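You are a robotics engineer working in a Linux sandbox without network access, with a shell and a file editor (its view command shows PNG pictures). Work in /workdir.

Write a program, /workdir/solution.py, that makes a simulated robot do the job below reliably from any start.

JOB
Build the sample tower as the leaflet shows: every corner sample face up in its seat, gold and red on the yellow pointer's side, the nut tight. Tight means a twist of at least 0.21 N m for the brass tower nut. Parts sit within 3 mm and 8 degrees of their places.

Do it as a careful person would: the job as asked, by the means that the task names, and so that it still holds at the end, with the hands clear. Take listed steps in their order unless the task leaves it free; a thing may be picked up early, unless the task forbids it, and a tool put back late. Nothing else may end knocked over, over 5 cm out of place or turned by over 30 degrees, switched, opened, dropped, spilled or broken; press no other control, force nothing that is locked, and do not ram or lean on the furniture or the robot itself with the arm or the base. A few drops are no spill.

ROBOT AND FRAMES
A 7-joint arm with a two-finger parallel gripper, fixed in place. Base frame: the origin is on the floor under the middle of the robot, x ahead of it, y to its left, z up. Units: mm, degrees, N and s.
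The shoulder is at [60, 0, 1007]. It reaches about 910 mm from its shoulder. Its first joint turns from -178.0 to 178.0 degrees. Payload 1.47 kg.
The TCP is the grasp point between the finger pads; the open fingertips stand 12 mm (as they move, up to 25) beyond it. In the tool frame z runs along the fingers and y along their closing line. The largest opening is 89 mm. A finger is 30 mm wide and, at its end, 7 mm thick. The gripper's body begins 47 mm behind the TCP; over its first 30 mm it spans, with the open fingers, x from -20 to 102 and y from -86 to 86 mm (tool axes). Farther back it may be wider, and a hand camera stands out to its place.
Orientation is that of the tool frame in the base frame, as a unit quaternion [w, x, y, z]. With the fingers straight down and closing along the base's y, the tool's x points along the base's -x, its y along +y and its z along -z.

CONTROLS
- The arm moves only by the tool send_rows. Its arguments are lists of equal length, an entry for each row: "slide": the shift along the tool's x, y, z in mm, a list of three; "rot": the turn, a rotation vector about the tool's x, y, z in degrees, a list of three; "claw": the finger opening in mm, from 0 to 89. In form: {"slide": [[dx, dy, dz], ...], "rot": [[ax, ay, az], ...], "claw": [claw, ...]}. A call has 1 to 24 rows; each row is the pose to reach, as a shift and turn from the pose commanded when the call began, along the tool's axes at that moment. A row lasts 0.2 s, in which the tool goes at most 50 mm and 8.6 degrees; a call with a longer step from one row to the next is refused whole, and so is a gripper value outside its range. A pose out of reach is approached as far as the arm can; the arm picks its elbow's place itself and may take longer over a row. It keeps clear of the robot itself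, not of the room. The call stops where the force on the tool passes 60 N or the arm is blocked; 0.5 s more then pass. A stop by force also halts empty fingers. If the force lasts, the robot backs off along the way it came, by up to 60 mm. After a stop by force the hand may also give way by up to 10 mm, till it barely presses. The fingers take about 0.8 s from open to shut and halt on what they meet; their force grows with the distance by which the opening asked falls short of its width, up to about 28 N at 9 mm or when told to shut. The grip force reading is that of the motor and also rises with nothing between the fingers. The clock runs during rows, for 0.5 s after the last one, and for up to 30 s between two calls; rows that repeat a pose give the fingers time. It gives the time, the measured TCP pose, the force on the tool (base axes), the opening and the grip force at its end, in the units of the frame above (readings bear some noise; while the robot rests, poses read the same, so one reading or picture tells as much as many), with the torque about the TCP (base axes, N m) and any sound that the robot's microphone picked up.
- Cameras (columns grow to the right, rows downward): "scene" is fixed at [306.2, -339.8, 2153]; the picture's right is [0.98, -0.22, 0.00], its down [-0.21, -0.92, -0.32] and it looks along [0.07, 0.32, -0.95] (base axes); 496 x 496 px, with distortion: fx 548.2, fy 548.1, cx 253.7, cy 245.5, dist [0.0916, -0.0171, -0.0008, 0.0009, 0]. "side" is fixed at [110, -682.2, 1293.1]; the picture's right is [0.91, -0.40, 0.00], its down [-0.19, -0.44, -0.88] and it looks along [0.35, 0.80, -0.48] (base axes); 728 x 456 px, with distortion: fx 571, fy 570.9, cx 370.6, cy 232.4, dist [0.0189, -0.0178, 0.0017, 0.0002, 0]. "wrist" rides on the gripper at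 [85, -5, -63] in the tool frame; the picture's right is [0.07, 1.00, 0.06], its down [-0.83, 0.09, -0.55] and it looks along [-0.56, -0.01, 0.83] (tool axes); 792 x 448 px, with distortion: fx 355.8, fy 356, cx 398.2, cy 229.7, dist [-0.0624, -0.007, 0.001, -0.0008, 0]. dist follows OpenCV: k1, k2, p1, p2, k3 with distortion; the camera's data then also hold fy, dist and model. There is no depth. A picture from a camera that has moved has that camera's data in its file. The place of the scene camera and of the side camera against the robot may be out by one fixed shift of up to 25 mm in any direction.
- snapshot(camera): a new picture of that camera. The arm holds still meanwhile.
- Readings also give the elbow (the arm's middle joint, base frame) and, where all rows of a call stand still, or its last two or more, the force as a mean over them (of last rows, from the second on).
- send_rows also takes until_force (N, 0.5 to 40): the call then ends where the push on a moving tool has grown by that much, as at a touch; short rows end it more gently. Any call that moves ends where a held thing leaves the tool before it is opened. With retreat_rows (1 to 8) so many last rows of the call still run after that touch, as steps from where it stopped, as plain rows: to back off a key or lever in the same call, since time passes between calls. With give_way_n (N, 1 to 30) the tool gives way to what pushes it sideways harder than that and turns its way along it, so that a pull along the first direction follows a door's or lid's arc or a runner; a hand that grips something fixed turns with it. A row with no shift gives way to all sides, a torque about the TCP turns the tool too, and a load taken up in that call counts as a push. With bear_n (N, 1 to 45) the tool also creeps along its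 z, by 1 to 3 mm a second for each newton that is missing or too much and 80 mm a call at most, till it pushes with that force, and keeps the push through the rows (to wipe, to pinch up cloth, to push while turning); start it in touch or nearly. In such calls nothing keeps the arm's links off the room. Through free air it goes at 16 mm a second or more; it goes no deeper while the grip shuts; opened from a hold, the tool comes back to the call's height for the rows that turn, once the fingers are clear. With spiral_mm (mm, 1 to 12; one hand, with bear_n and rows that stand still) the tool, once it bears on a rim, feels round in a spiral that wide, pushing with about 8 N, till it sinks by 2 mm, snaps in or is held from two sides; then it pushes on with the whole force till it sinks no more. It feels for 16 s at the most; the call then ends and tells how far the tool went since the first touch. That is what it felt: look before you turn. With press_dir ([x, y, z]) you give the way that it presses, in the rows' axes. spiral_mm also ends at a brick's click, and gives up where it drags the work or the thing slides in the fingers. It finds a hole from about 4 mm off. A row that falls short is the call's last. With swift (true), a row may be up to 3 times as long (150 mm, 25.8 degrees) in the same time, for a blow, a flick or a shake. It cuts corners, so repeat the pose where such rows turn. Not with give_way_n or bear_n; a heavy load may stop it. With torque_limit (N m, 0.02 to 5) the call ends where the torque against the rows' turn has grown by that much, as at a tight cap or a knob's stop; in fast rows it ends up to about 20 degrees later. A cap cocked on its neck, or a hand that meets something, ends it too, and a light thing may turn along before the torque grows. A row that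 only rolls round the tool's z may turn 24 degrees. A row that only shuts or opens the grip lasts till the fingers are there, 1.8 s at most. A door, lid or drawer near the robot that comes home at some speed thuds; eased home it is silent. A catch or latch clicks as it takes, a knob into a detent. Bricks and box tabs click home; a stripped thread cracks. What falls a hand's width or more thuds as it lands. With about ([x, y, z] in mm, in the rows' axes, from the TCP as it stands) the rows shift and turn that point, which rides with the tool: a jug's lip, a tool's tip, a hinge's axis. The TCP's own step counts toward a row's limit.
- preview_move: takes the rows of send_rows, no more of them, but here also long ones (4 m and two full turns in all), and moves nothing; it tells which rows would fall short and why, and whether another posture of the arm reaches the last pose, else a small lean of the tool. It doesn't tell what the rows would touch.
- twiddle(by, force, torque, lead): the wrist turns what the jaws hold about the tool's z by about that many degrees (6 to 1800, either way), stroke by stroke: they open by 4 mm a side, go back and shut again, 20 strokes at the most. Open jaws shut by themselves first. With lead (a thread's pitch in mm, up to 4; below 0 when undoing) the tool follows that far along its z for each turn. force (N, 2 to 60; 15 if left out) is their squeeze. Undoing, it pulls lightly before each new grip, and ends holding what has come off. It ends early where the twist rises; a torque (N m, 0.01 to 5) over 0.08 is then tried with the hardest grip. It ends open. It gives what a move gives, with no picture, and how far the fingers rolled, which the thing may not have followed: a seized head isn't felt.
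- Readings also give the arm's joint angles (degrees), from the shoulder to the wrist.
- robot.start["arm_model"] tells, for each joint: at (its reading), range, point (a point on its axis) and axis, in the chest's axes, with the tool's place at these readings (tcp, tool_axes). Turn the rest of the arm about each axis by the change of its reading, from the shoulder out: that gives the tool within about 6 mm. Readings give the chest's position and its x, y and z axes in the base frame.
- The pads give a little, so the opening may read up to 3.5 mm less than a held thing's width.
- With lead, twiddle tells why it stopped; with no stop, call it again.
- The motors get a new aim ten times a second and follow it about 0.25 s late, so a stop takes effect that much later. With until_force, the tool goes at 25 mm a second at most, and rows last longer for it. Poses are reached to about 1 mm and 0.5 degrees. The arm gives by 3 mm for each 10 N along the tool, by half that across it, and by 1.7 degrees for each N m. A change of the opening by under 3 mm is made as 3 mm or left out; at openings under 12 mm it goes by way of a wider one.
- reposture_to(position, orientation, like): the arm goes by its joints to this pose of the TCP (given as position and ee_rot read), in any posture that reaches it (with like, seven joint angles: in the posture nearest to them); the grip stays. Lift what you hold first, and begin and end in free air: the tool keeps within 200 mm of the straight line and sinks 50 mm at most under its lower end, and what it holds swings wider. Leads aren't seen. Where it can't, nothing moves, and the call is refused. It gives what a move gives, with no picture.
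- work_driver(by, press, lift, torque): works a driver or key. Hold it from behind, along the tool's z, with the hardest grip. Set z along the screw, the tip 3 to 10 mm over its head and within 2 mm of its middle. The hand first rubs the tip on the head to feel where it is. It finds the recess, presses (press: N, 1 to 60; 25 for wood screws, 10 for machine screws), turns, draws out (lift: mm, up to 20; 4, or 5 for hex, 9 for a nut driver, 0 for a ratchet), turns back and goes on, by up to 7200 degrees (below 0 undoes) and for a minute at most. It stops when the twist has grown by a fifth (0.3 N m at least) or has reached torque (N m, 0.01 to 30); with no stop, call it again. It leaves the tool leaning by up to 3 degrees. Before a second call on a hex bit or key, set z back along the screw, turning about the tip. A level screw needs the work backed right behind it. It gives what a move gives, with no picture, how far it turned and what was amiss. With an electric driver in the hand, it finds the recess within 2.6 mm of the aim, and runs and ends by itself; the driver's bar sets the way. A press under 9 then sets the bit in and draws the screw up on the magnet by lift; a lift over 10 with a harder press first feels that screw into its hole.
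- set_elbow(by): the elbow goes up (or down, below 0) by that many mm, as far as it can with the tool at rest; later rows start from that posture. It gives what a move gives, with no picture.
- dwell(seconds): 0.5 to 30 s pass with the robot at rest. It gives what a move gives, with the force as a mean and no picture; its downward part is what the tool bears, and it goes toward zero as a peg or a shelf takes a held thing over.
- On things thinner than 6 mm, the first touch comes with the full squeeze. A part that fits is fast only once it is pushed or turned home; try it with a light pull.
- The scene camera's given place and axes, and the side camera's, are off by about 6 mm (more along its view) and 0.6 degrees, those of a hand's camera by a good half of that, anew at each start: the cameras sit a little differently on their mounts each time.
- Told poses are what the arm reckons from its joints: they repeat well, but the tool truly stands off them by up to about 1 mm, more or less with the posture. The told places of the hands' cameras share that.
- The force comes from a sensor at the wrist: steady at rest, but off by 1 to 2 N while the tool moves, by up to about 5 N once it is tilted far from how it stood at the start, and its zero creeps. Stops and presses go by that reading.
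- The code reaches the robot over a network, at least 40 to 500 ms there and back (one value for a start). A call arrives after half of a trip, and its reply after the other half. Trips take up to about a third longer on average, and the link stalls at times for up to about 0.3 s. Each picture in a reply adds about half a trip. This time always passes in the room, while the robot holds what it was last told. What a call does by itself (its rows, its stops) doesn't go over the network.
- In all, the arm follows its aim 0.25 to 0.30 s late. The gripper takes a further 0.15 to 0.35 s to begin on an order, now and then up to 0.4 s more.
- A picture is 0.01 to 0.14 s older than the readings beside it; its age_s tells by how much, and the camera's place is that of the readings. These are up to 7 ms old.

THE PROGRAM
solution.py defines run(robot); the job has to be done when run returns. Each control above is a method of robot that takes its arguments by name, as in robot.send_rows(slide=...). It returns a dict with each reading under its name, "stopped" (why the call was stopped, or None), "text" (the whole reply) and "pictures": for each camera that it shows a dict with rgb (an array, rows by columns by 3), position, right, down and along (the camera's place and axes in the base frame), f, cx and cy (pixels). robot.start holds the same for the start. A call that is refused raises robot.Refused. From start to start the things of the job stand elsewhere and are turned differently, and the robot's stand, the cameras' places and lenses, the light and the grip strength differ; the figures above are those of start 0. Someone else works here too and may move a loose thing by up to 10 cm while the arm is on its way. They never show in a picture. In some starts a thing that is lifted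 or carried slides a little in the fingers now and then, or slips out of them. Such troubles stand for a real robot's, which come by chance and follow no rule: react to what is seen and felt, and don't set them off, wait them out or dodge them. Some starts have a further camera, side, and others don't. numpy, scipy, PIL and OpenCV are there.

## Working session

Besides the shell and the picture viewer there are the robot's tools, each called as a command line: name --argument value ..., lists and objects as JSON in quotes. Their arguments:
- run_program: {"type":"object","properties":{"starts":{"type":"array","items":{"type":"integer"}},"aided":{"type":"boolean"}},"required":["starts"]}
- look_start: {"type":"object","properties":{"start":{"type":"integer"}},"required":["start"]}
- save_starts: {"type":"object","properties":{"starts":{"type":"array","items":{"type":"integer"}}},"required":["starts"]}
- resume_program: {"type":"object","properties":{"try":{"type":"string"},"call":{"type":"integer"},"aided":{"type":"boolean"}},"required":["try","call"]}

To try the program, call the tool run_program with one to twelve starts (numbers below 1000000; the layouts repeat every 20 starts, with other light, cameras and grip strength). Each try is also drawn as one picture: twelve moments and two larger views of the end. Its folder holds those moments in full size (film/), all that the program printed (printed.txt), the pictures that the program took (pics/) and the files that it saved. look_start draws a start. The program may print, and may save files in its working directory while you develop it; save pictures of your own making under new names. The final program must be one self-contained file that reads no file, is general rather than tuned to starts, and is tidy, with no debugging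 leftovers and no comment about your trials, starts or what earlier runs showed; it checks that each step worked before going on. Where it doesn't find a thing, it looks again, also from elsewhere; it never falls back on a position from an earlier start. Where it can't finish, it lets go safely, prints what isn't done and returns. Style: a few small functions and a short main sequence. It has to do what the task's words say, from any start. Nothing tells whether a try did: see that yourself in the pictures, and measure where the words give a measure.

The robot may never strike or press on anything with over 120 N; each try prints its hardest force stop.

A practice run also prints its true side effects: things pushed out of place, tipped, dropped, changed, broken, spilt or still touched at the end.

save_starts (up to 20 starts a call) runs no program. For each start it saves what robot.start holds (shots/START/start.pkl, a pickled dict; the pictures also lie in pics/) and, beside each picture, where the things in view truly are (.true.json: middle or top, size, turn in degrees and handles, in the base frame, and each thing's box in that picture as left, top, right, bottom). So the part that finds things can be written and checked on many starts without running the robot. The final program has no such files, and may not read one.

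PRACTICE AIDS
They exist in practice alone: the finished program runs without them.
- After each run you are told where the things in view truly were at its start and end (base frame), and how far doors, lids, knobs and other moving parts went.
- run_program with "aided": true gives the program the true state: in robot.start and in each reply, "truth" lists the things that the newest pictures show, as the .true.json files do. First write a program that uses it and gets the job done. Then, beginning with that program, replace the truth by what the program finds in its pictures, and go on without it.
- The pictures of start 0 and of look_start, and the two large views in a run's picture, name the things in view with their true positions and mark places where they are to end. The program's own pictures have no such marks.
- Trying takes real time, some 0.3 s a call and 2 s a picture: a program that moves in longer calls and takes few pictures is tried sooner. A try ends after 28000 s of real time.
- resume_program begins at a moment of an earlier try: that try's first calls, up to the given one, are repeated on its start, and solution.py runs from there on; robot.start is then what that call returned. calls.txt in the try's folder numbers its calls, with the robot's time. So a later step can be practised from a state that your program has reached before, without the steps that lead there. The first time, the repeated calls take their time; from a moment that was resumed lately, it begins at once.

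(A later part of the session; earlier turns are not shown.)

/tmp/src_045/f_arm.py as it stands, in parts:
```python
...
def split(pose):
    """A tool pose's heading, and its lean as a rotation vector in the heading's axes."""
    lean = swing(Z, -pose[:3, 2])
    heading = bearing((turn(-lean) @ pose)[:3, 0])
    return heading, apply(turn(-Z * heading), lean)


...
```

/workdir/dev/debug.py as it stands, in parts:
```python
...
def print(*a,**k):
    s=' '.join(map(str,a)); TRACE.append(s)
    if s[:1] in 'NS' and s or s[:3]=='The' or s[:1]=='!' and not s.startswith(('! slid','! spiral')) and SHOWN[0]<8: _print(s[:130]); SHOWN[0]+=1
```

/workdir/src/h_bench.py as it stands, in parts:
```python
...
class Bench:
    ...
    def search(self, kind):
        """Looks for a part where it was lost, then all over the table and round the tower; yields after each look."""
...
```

View /workdir/v/b.png

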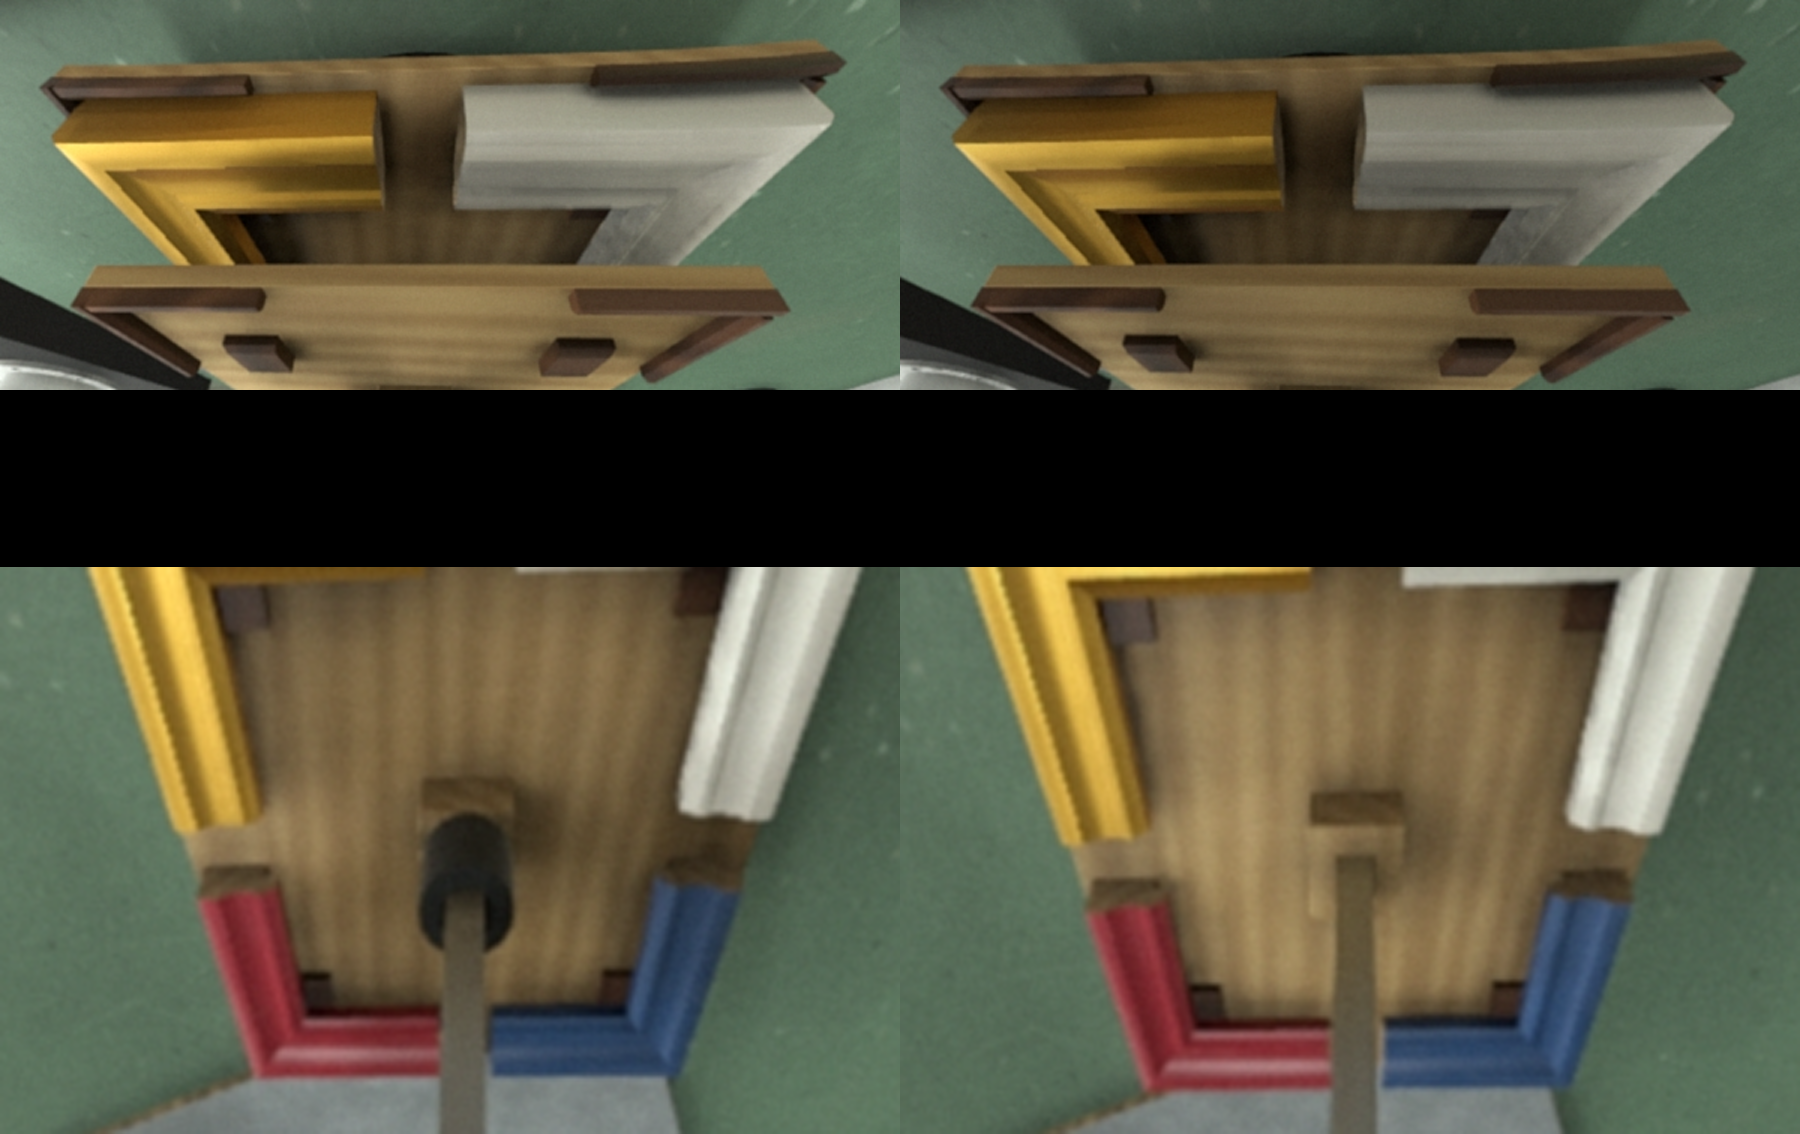

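```bash
cd /workdir && cat > solution.py <<'E'
def run(robot):
    print(robot.start["text"][:600])
E
```

```text
(no output)
```

resume_program --try "045_start910" --call 259

```text
start 910: the program ran to its end; ended at 558 s after 0 calls; force stops 0; side effects: the hand isn't clear of tower foot; picture: runs/051_start910/film.png
truly, at the start (base frame, mm): tower foot middle [519.0, 73.0, 843.0], turned -114.0 degrees; black sleeve middle [448.0, 493.0, 766.0], turned -131.0 degrees; large tier middle [665.0, 379.0, 766.0], turned 85.0 degrees; large gold corner sample middle [437.0, -100.0, 763.0], turned -46.0 degrees; large red corner sample middle [350.0, -68.0, 763.0], turned 60.0 degrees; large blue corner sample middle [507.0, -114.0, 763.0], turned -39.0 degrees; large white corner sample middle [587.0, -112.0, 763.0], turned -35.0 degrees; black sleeve middle [457.0, 431.0, 766.0], turned -19.0 degrees; medium tier middle [436.0, 282.0, 766.0], turned 159.0 degrees; medium gold corner sample middle [566.0, -228.0, 762.0], turned 159.0 degrees; medium red corner sample middle [326.0, -172.0, 762.0], turned 147.0 degrees; medium blue corner sample middle [397.0, -219.0, 762.0], turned 104.0 degrees; medium white corner sample middle [486.0, -213.0, 762.0], turned 100.0 degrees; black sleeve middle [454.0, 380.0, 766.0], turned -100.0 degrees; small tier middle [588.0, 227.0, 766.0], turned 3.0 degrees; small gold corner sample middle [318.0, -319.0, 762.0], turned -2.0 degrees
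truly, at the end (base frame, mm): tower foot middle [573.0, 49.0, 843.0], turned -115.0 degrees; large tier middle [587.0, 43.0, 798.0], turned 65.0 degrees; large gold corner sample middle [564.0, 103.0, 801.0], turned -115.0 degrees; large red corner sample middle [527.0, 22.0, 801.0], turned -25.0 degrees; large blue corner sample middle [609.0, -16.0, 801.0], turned 65.0 degrees; large white corner sample middle [653.0, 63.0, 803.0], turned 156.0 degrees; black sleeve middle [457.0, 431.0, 766.0], turned -19.0 degrees; medium tier middle [586.0, 43.0, 845.0], turned 155.0 degrees; medium gold corner sample middle [566.0, -228.0, 762.0], turned 159.0 degrees; medium red corner sample middle [326.0, -172.0, 762.0], turned 147.0 degrees; medium blue corner sample middle [397.0, -219.0, 762.0], turned 104.0 degrees; medium white corner sample middle [486.0, -213.0, 762.0], turned 100.0 degrees; black sleeve middle [587.0, 43.0, 821.0], turned -102.0 degrees; small tier middle [588.0, 227.0, 766.0], turned 3.0 degrees; small gold corner sample middle [318.0, -319.0, 762.0], turned -2.0 degrees; small red corner sample middle [431.0, -299.0, 762.0], turned -7.0 degrees
t: 557.8
position: [594.8, 63.0, 904.4]
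ee_rot: [0.16, 0.804, 0.512, -0.258]
ft_force: [-0.3, 0.0, -0.1]
torque: [0.01, -0.04, -0.01]
gripper_width: 35.2
grasp_force: 0.0
joint angles: [6.6, 37.1, 16.2, 78.2, -32.6, 94.1, -37.2]
elbow: [274.1, 39.0, 1209.8]
joints allow a turn about the tool's z of: [260.0, -150.0]
chest position: [-0.2, -0.1, 1007.1]
chest axes: [[1.0, 0.0, 0.0], [0.0, 1.0, 0.0], [0.0, 0.0, 1.0]]
```

resume_program --try "045_start910" --call 258

```text
start 910: the program ran to its end; ended at 556 s after 0 calls; force stops 0; side effects: tower tier1 is still touched; picture: runs/052_start910/film.png
truly, at the start (base frame, mm): tower foot middle [519.0, 73.0, 843.0], turned -114.0 degrees; black sleeve middle [448.0, 493.0, 766.0], turned -131.0 degrees; large tier middle [665.0, 379.0, 766.0], turned 85.0 degrees; large gold corner sample middle [437.0, -100.0, 763.0], turned -46.0 degrees; large red corner sample middle [350.0, -68.0, 763.0], turned 60.0 degrees; large blue corner sample middle [507.0, -114.0, 763.0], turned -39.0 degrees; large white corner sample middle [587.0, -112.0, 763.0], turned -35.0 degrees; black sleeve middle [457.0, 431.0, 766.0], turned -19.0 degrees; medium tier middle [436.0, 282.0, 766.0], turned 159.0 degrees; medium gold corner sample middle [566.0, -228.0, 762.0], turned 159.0 degrees; medium red corner sample middle [326.0, -172.0, 762.0], turned 147.0 degrees; medium blue corner sample middle [397.0, -219.0, 762.0], turned 104.0 degrees; medium white corner sample middle [486.0, -213.0, 762.0], turned 100.0 degrees; black sleeve middle [454.0, 380.0, 766.0], turned -100.0 degrees; small tier middle [588.0, 227.0, 766.0], turned 3.0 degrees; small gold corner sample middle [318.0, -319.0, 762.0], turned -2.0 degrees
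truly, at the end (base frame, mm): tower foot middle [573.0, 49.0, 843.0], turned -115.0 degrees; large tier middle [587.0, 43.0, 798.0], turned 65.0 degrees; large gold corner sample middle [564.0, 103.0, 801.0], turned -115.0 degrees; large red corner sample middle [527.0, 22.0, 801.0], turned -25.0 degrees; large blue corner sample middle [609.0, -16.0, 801.0], turned 65.0 degrees; large white corner sample middle [653.0, 63.0, 803.0], turned 156.0 degrees; black sleeve middle [457.0, 431.0, 766.0], turned -19.0 degrees; medium tier middle [586.0, 43.0, 845.0], turned 155.0 degrees; medium gold corner sample middle [566.0, -228.0, 762.0], turned 159.0 degrees; medium red corner sample middle [326.0, -172.0, 762.0], turned 147.0 degrees; medium blue corner sample middle [397.0, -219.0, 762.0], turned 104.0 degrees; medium white corner sample middle [486.0, -213.0, 762.0], turned 100.0 degrees; black sleeve middle [587.0, 43.0, 821.0], turned -102.0 degrees; small tier middle [588.0, 227.0, 766.0], turned 3.0 degrees; small gold corner sample middle [318.0, -319.0, 762.0], turned -2.0 degrees; small red corner sample middle [431.0, -299.0, 762.0], turned -7.0 degrees
t: 556.3
position: [588.7, 49.7, 869.0]
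ee_rot: [0.16, 0.805, 0.511, -0.255]
ft_force: [-0.2, 0.3, 0.3]
mean force: [-0.3, 0.18, 0.49]
torque: [-0.03, -0.05, 0.03]
gripper_width: 35.2
grasp_force: 0.4
joint angles: [4.7, 36.8, 16.1, 84.5, -33.3, 88.0, -35.3]
elbow: [274.0, 32.0, 1211.1]
joints allow a turn about the tool's z of: [260.0, -150.0]
chest position: [-0.2, -0.1, 1007.1]
chest axes: [[1.0, 0.0, 0.0], [0.0, 1.0, 0.0], [0.0, 0.0, 1.0]]
```

resume_program --try "045_start910" --call 257

```text
start 910: the program ran to its end; ended at 555 s after 0 calls; force stops 0; side effects: tower tier1 is still touched; picture: runs/053_start910/film.png
truly, at the start (base frame, mm): tower foot middle [519.0, 73.0, 843.0], turned -114.0 degrees; black sleeve middle [448.0, 493.0, 766.0], turned -131.0 degrees; large tier middle [665.0, 379.0, 766.0], turned 85.0 degrees; large gold corner sample middle [437.0, -100.0, 763.0], turned -46.0 degrees; large red corner sample middle [350.0, -68.0, 763.0], turned 60.0 degrees; large blue corner sample middle [507.0, -114.0, 763.0], turned -39.0 degrees; large white corner sample middle [587.0, -112.0, 763.0], turned -35.0 degrees; black sleeve middle [457.0, 431.0, 766.0], turned -19.0 degrees; medium tier middle [436.0, 282.0, 766.0], turned 159.0 degrees; medium gold corner sample middle [566.0, -228.0, 762.0], turned 159.0 degrees; medium red corner sample middle [326.0, -172.0, 762.0], turned 147.0 degrees; medium blue corner sample middle [397.0, -219.0, 762.0], turned 104.0 degrees; medium white corner sample middle [486.0, -213.0, 762.0], turned 100.0 degrees; black sleeve middle [454.0, 380.0, 766.0], turned -100.0 degrees; small tier middle [588.0, 227.0, 766.0], turned 3.0 degrees; small gold corner sample middle [318.0, -319.0, 762.0], turned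 -2.0 degrees
truly, at the end (base frame, mm): tower foot middle [573.0, 49.0, 843.0], turned -115.0 degrees; large tier middle [587.0, 43.0, 798.0], turned 65.0 degrees; large gold corner sample middle [564.0, 103.0, 801.0], turned -115.0 degrees; large red corner sample middle [527.0, 22.0, 801.0], turned -25.0 degrees; large blue corner sample middle [609.0, -16.0, 801.0], turned 65.0 degrees; large white corner sample middle [653.0, 63.0, 803.0], turned 156.0 degrees; black sleeve middle [457.0, 431.0, 766.0], turned -19.0 degrees; medium tier middle [586.0, 43.0, 845.0], turned 155.0 degrees; medium gold corner sample middle [566.0, -228.0, 762.0], turned 159.0 degrees; medium red corner sample middle [326.0, -172.0, 762.0], turned 147.0 degrees; medium blue corner sample middle [397.0, -219.0, 762.0], turned 104.0 degrees; medium white corner sample middle [486.0, -213.0, 762.0], turned 100.0 degrees; black sleeve middle [587.0, 43.0, 821.0], turned -102.0 degrees; small tier middle [588.0, 227.0, 766.0], turned 3.0 degrees; small gold corner sample middle [318.0, -319.0, 762.0], turned -2.0 degrees; small red corner sample middle [431.0, -299.0, 762.0], turned -7.0 degrees
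t: 554.8
position: [589.0, 49.3, 872.3]
ee_rot: [0.159, 0.805, 0.512, -0.255]
ft_force: [-0.5, -0.7, 1.0]
mean force: [-0.24, 0.11, 0.2]
torque: [-0.02, -0.01, 0.01]
gripper_width: 25.6
grasp_force: 8.8
joint angles: [4.6, 36.7, 16.1, 84.1, -33.2, 88.5, -35.6]
elbow: [274.0, 32.0, 1212.1]
joints allow a turn about the tool's z of: [260.0, -150.0]
chest position: [-0.2, -0.1, 1007.1]
chest axes: [[1.0, 0.0, 0.0], [0.0, 1.0, 0.0], [0.0, 0.0, 1.0]]
```

```bash
cd /workdir && cp /tmp/solution_045.py solution.py; head -c 1500 runs/044_start800/texts.txt; cat dev/build.sh
```

```text
2 send_rows {'claw': 1} | t: 1.3 position: [459.1, -59.8, 1091.0] ee_rot: [0.0, 0.0, 1.0, 0.0] ft_force: [-0.2, 0.1, -0.1] mean force: [0.01, -0.02, 0.0] torque: [-0.02, -0.03, 0.0] gripper_width: 88.8 grasp_force: 0.1 joint angles: [-95.5, -43.5, 58.3, 108.8, 36.1, 96.3, 138.6] elbow: [122.0, 177.1, 1237.9] joints allow a turn about the tool's z of: [60.0, -340.0] chest position: [-0.2, -0.1, 1007.1] chest axes: [[1.0, 0.0, 0.0], [0.0, 1.0, 0.0], [0.0, 0.0, 1.0]]
3 reposture_to {} | t: 2.5 position: [458.7, -59.7, 1091.5] ee_rot: [0.0, 0.0, 1.0, 0.0] ft_force: [0.0, 0.1, 0.2] torque: [-0.01, 0.0, 0.01] gripper_width: 88.8 grasp_force: 0.2 joint angles: [-81.5, -31.2, 54.8, 110.2, 25.0, 89.2, 148.5] elbow: [84.1, 130.9, 1273.0] chest position: [-0.2, -0.1, 1007.1] chest axes: [[1.0, 0.0, 0.0], [0.0, 1.0, 0.0], [0.0, 0.0, 1.0]]
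4 reposture_to {} | t: 3.9 position: [459.4, -59.8, 1091.1] ee_rot: [0.0, 0.001, 1.0, 0.0] ft_force: [0.0, -0.1, 0.0] torque: [0.01, 0.01, 0.01] gripper_width: 88.8 grasp_force: 0.1 joint angles: [-63.1, -21.7, 44.3, 111.1, 15.0, 85.0, 157.8] elbow: [59.1, 82.3, 1293.0] chest position: [-0.2, -0.1, 1007.1] chest axes: [[1.0, 0.0, 0.0], [0.0, 1.0, 0.0], [0.0, 0.0, 1.0]]
5 reposture_to {} | t: 5.1 position: [459.1, -59.9, 1090.7] ee_rot: [0.0, 0.001, 1.0, 0.0] ft_force: [0.3, 0.2, -0.1] torque: [-0.03, 0.03, 0.01] gripper_width: 88.8 grasp_force: 0.2 joint angles: [-48.5, -17.8, 33.4, 111.4, 9.7, 83.7, 162.6] elbow: [50.0, 55.1, 1299.1] chest position: [-#!/bin/bash
# usage: build.sh [final | extra.py]
cd /workdir
if [ "$1" = final ]; then cat src/*.py | grep -v '#D$' > solution.py; else cat src/*.py dev/debug.py $1 > solution.py; fi
python3 -c "import ast;ast.parse(open('solution.py').read())"
```

```bash
cd /workdir
cat > dev/t40.py <<'E'
# release statistics: last move, ease, open
import re,sys,glob,numpy as np
np.set_printoptions(precision=1,suppress=True,linewidth=200)
def parse(run):
    out=[]
    for l in open(run+'/texts.txt'):
        g=lambda k:(lambda m:np.array(eval(m.group(1))) if m else None)(re.search(k+r': (\[[^\]]*\]|[-\d.]+)',l))
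        out.append(dict(n=int(l.split()[0]),head=l.split('|')[0],p=g('position'),f=g('ft_force'),m=g('mean force'),w=g('gripper_width'),g=g('grasp_force'),tq=g('torque'),stop='stopped' in l))
    return out
if __name__=='__main__':
  for run in sorted(glob.glob('runs/'+sys.argv[1]+'*')):
    C=parse(run)
    for a,b,c in zip(C,C[1:],C[2:]):
        if 'until_force' in a['head'] and a['g']>15 and c['w']>a['w']+2.5 and c['g']<3 and (len(sys.argv)<3 or ("'until_force': 6" in a['head'])==(sys.argv[2]=='t')):
            print(run[-3:],a['n'],'S' if a['stop'] else '-',a['w'],a['f'],'| ease',b['p']-a['p'],b['m'],b['w'],b['g'],'| open',c['p']-a['p'],c['m'],c['w'])
E
python3 dev/t40.py 044_start80 t | head -40
```

```text
800 72 S 24.0 [ 0.2 -1.4  1.6] | ease [0.4 0.5 0.1] [ 0.4 -0.6  0.7] 24.3 0.2 | open [0.4 0.5 0. ] [ 0.5 -0.4  0.6] 34.5
800 97 S 24.9 [ 0.3 -0.7  1. ] | ease [ 0.   0.  -0.1] [ 0.7 -0.5  0.7] 25.2 0.0 | open [0. 0. 0.] [ 0.7 -0.4  0.7] 34.5
800 240 S 24.9 [ 0.5 -0.3  1.5] | ease [ 0.  -0.1  0. ] [ 0.8 -0.4  0.8] 24.9 0.0 | open [ 0.  -0.1  0. ] [ 0.8 -0.4  0.7] 34.8
800 283 S 24.9 [ 0.3 -0.5  1.6] | ease [ 0.  -0.1  0. ] [ 0.5 -0.6  1. ] 24.9 0.0 | open [ 0.  -0.1  0. ] [ 0.5 -0.6  0.9] 34.8
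800 413 S 24.3 [ 0.2 -1.3  1.7] | ease [-0.1 -0.1  0.1] [ 0.5 -0.6  1.2] 24.3 0.1 | open [-0.1 -0.1  0.1] [ 0.4 -0.5  1.1] 34.5
800 437 S 24.9 [ 0.6 -1.   2.2] | ease [ 0.   0.1 -0.1] [ 0.9 -0.8  1.3] 24.9 0.0 | open [ 0.   0.1 -0.1] [ 0.9 -0.7  1.2] 34.8
800 564 S 21.3 [ 0.8 -0.9  2.9] | ease [ 0.  -0.1  0. ] [ 0.9 -0.9  1.9] 21.6 0.0 | open [ 0.  -0.1  0. ] [ 0.9 -1.   1.7] 31.5
801 74 S 24.8 [-0.1  0.6  0. ] | ease [ 0.  -0.2 -0.1] [ 0.4  0.3 -0.8] 25.1 0.1 | open [ 0.  -0.2 -0.1] [ 0.4  0.3 -0.9] 35.3
801 100 S 25.7 [ 0.5 -0.1  0.1] | ease [-0.5  0.4 -0.1] [ 1.2  0.4 -0.8] 26.1 1.3 | open [-0.4 -0.7  0.1] [-0.   0.4 -0.7] 35.3
801 275 S 24.4 [ 0.6 -0.6 -0.5] | ease [ 0.1 -0.5 -0.1] [ 0.7 -0.5 -1.2] 25.7 0.1 | open [ 0.1 -0.5 -0.1] [ 0.7 -0.5 -1.3] 35.6
801 301 S 25.7 [ 0.3 -0.5 -0.9] | ease [-0.1 -0.2  0. ] [ 0.3 -1.1 -1. ] 25.7 0.2 | open [-0.1 -0.2  0. ] [ 0.3 -1.3 -1.1] 35.6
801 443 S 25.7 [ 0.6 -0.2 -0.8] | ease [ 0.  -0.1 -0.1] [ 0.8 -0.2 -1.3] 25.7 1.2 | open [ 0.  -0.1  0. ] [ 0.8 -0.2 -1.3] 35.6
801 469 S 25.7 [ 0.4 -1.  -0.2] | ease [0. 0. 0.] [ 0.4 -0.8 -0.8] 26.1 0.0 | open [0. 0. 0.] [ 0.4 -0.8 -0.8] 36.0
801 601 S 22.1 [0.1 0.3 1.4] | ease [-0.1  0.  -0.1] [-0.1  0.3  0.7] 22.4 0.1 | open [-0.1  0.  -0.1] [-0.1  0.3  0.6] 32.3
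803 61 S 9.2 [ 0.2 -0.5  0.5] | ease [0. 0. 0.] [ 0.5 -0.  -0.2] 9.2 27.9 | open [0. 0. 0.] [ 0.1 -0.  -0.2] 15.2
803 86 - 24.4 [-1.1  0.1  2.5] | ease [-0.4  0.2 -1.9] [-0.3  0.2  1. ] 24.4 1.2 | open [ 0.5 -0.3  0.3] [ 0.2  0.3 -0.4] 34.5
803 502 S 24.4 [0.1 1.  0.8] | ease [ 0.1 -0.3  0. ] [0.4 0.3 0.1] 24.4 0.1 | open [ 0.1 -0.3  0. ] [0.4 0.2 0. ] 34.5
803 527 - 24.4 [0.2 0.1 1.2] | ease [ 0.1 -0.6 -1.1] [0.3 0.  0.7] 24.8 0.9 | open [ 0.9  0.2 -0.1] [0.5 0.  0.1] 34.8
803 649 S 24.1 [0.  0.  0.9] | ease [-1.  -0.7 -0.2] [0.2 0.1 0.2] 24.1 0.0 | open [-0.1  0.2 -0.1] [0.2 0.1 0.1] 34.1
803 675 S 24.4 [ 0.3 -0.2  0.9] | ease [-0.1  0.   0. ] [ 0.2 -0.1  0.2] 24.8 0.0 | open [-0.1  0.   0. ] [ 0.2 -0.1  0. ] 34.8
803 811 S 20.8 [0.2 0.1 1.1] | ease [ 0.   0.1 -0.1] [ 0.1 -0.1  0.4] 21.2 0.0 | open [-0.1 -0.1 -0.1] [ 0.1 -0.1  0.2] 31.2
804 62 S 23.1 [-0.3  0.4  0.8] | ease [-0.1 -0.1 -0.1] [-0.5  0.2  0.2] 23.7 0.2 | open [-0.1 -0.1 -0.2] [-0.6  0.2  0.1] 33.5
804 86 - 23.9 [-2.2 -0.4  4.2] | ease [ 0.  -0.2  0. ] [-0.4  0.   0.4] 23.9 1.8 | open [ 0.1  0.3 -2.4] [-0.3  0.   1.1] 34.1
804 216 - 22.4 [ 0.4 -0.5  1.6] | ease [ 0.   0.6 -0.7] [ 0.3 -0.2  0.4] 23.7 0.2 | open [ 0.3 -0.7  0.2] [ 0.3 -0.  -0.3] 33.5
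804 241 - 23.9 [3.3 1.1 2.6] | ease [ 0.  -0.1 -0.2] [0.6 0.2 0.2] 23.9 0.1 | open [-1.4 -0.6 -2.2] [ 0.5 -0.3 -0.2] 34.1
804 507 - 22.4 [0.1 0.7 3.2] | ease [-0.5  0.6 -2.3] [ 0.4  0.2 -0.1] 23.7 0.0 | open [0.2 0.  0. ] [ 0.   0.4 -0.5] 33.5
804 553 - 23.9 [ 1.6 -0.1  3.1] | ease [-0.1  0.  -0.4] [ 1.1  0.4 -0.6] 23.9 0.6 | open [ 0.   0.1 -1.4] [ 0.8  0.3 -0.8] 34.1
804 677 S 20.3 [ 0.9  0.4 -0.2] | ease [ 0.1 -0.2 -0.1] [ 1.1  0.3 -0.6] 20.3 1.5 | open [ 0.1 -0.2  0. ] [ 1.3  0.3 -0.8] 30.4
805 74 S 24.3 [ 1.7 -2.7  0.9] | ease [-0.5  1.4 -0.6] [ 0.6 -0.7  0.3] 24.3 1.5 | open [0.2 0.6 0.6] [0.3 0.3 0. ] 34.3
805 118 S 24.3 [0.2 0.3 0.6] | ease [ 0.   0.1 -0.1] [0.3 0.4 0.4] 24.3 0.1 | open [ 0.   0.1 -0.1] [0.3 0.4 0.4] 34.3
805 247 S 24.3 [ 0.8 -0.6  1.5] | ease [-0.3  0.3 -0.5] [0.  0.3 0.2] 24.3 0.8 | open [-0.3  0.3  0.5] [-0.2  0.6 -0. ] 34.3
805 271 - 24.3 [-1.9 -0.8  4.9] | ease [0. 0. 0.] [0.1 0.4 0.6] 24.3 0.4 | open [ 0.4  0.1 -3. ] [0.2 0.4 0.6] 34.3
805 448 - 22.7 [2.4 1.  2.1] | ease [0. 0. 0.] [-0.7  0.8 -0. ] 24.8 0.1 | open [0. 0. 0.] [-1.   0.9 -0.3] 34.0
805 473 - 24.3 [-1.5  0.2  5.3] | ease [ 0.  -0.1  0. ] [0.3 0.8 0.8] 24.3 0.8 | open [-0.1  0.  -2.6] [0.1 0.6 1.7] 34.3
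805 613 - 20.8 [0.2 0.1 2.8] | ease [ 0.2 -0.7 -1.4] [0.3 0.4 1.3] 21.3 0.0 | open [ 0.3  0.7 -0.7] [0.4 0.6 0.6] 31.3
808 66 S 24.8 [0.7 0.  0.5] | ease [-0.1  0.  -0.1] [ 0.1 -0.  -0.1] 25.1 0.0 | open [-0.1  0.  -0.1] [-0.  -0.1 -0.3] 35.3
808 89 - 25.7 [-0.4  2.2  4.5] | ease [-0.4  0.2  0. ] [-0.   1.   0.1] 26.0 0.0 | open [ 0.3 -0.7 -3.2] [-0.   0.8  0.1] 36.0
808 222 - 23.9 [-0.1  0.8  3.6] | ease [-1.  -0.6 -1.8] [ 0.2 -0.   1. ] 26.0 0.1 | open [0.7 0.4 0. ] [ 0.1 -0.2 -0.2] 35.3
808 247 - 25.7 [-0.7  0.1  4.8] | ease [-0.2  0.   0. ] [0.2 0.3 0.2] 26.0 0.1 | open [-0.3  0.  -3. ] [0.1 0.4 0.8] 36.0
808 376 S 25.1 [-1.1  2.4  1.4] | ease [ 0.2 -0.6 -0.2] [0.3 0.2 0. ] 25.1 0.1 | open [ 0.3 -0.7 -0.3] [ 0.5 -0.2 -0.3] 35.3
```

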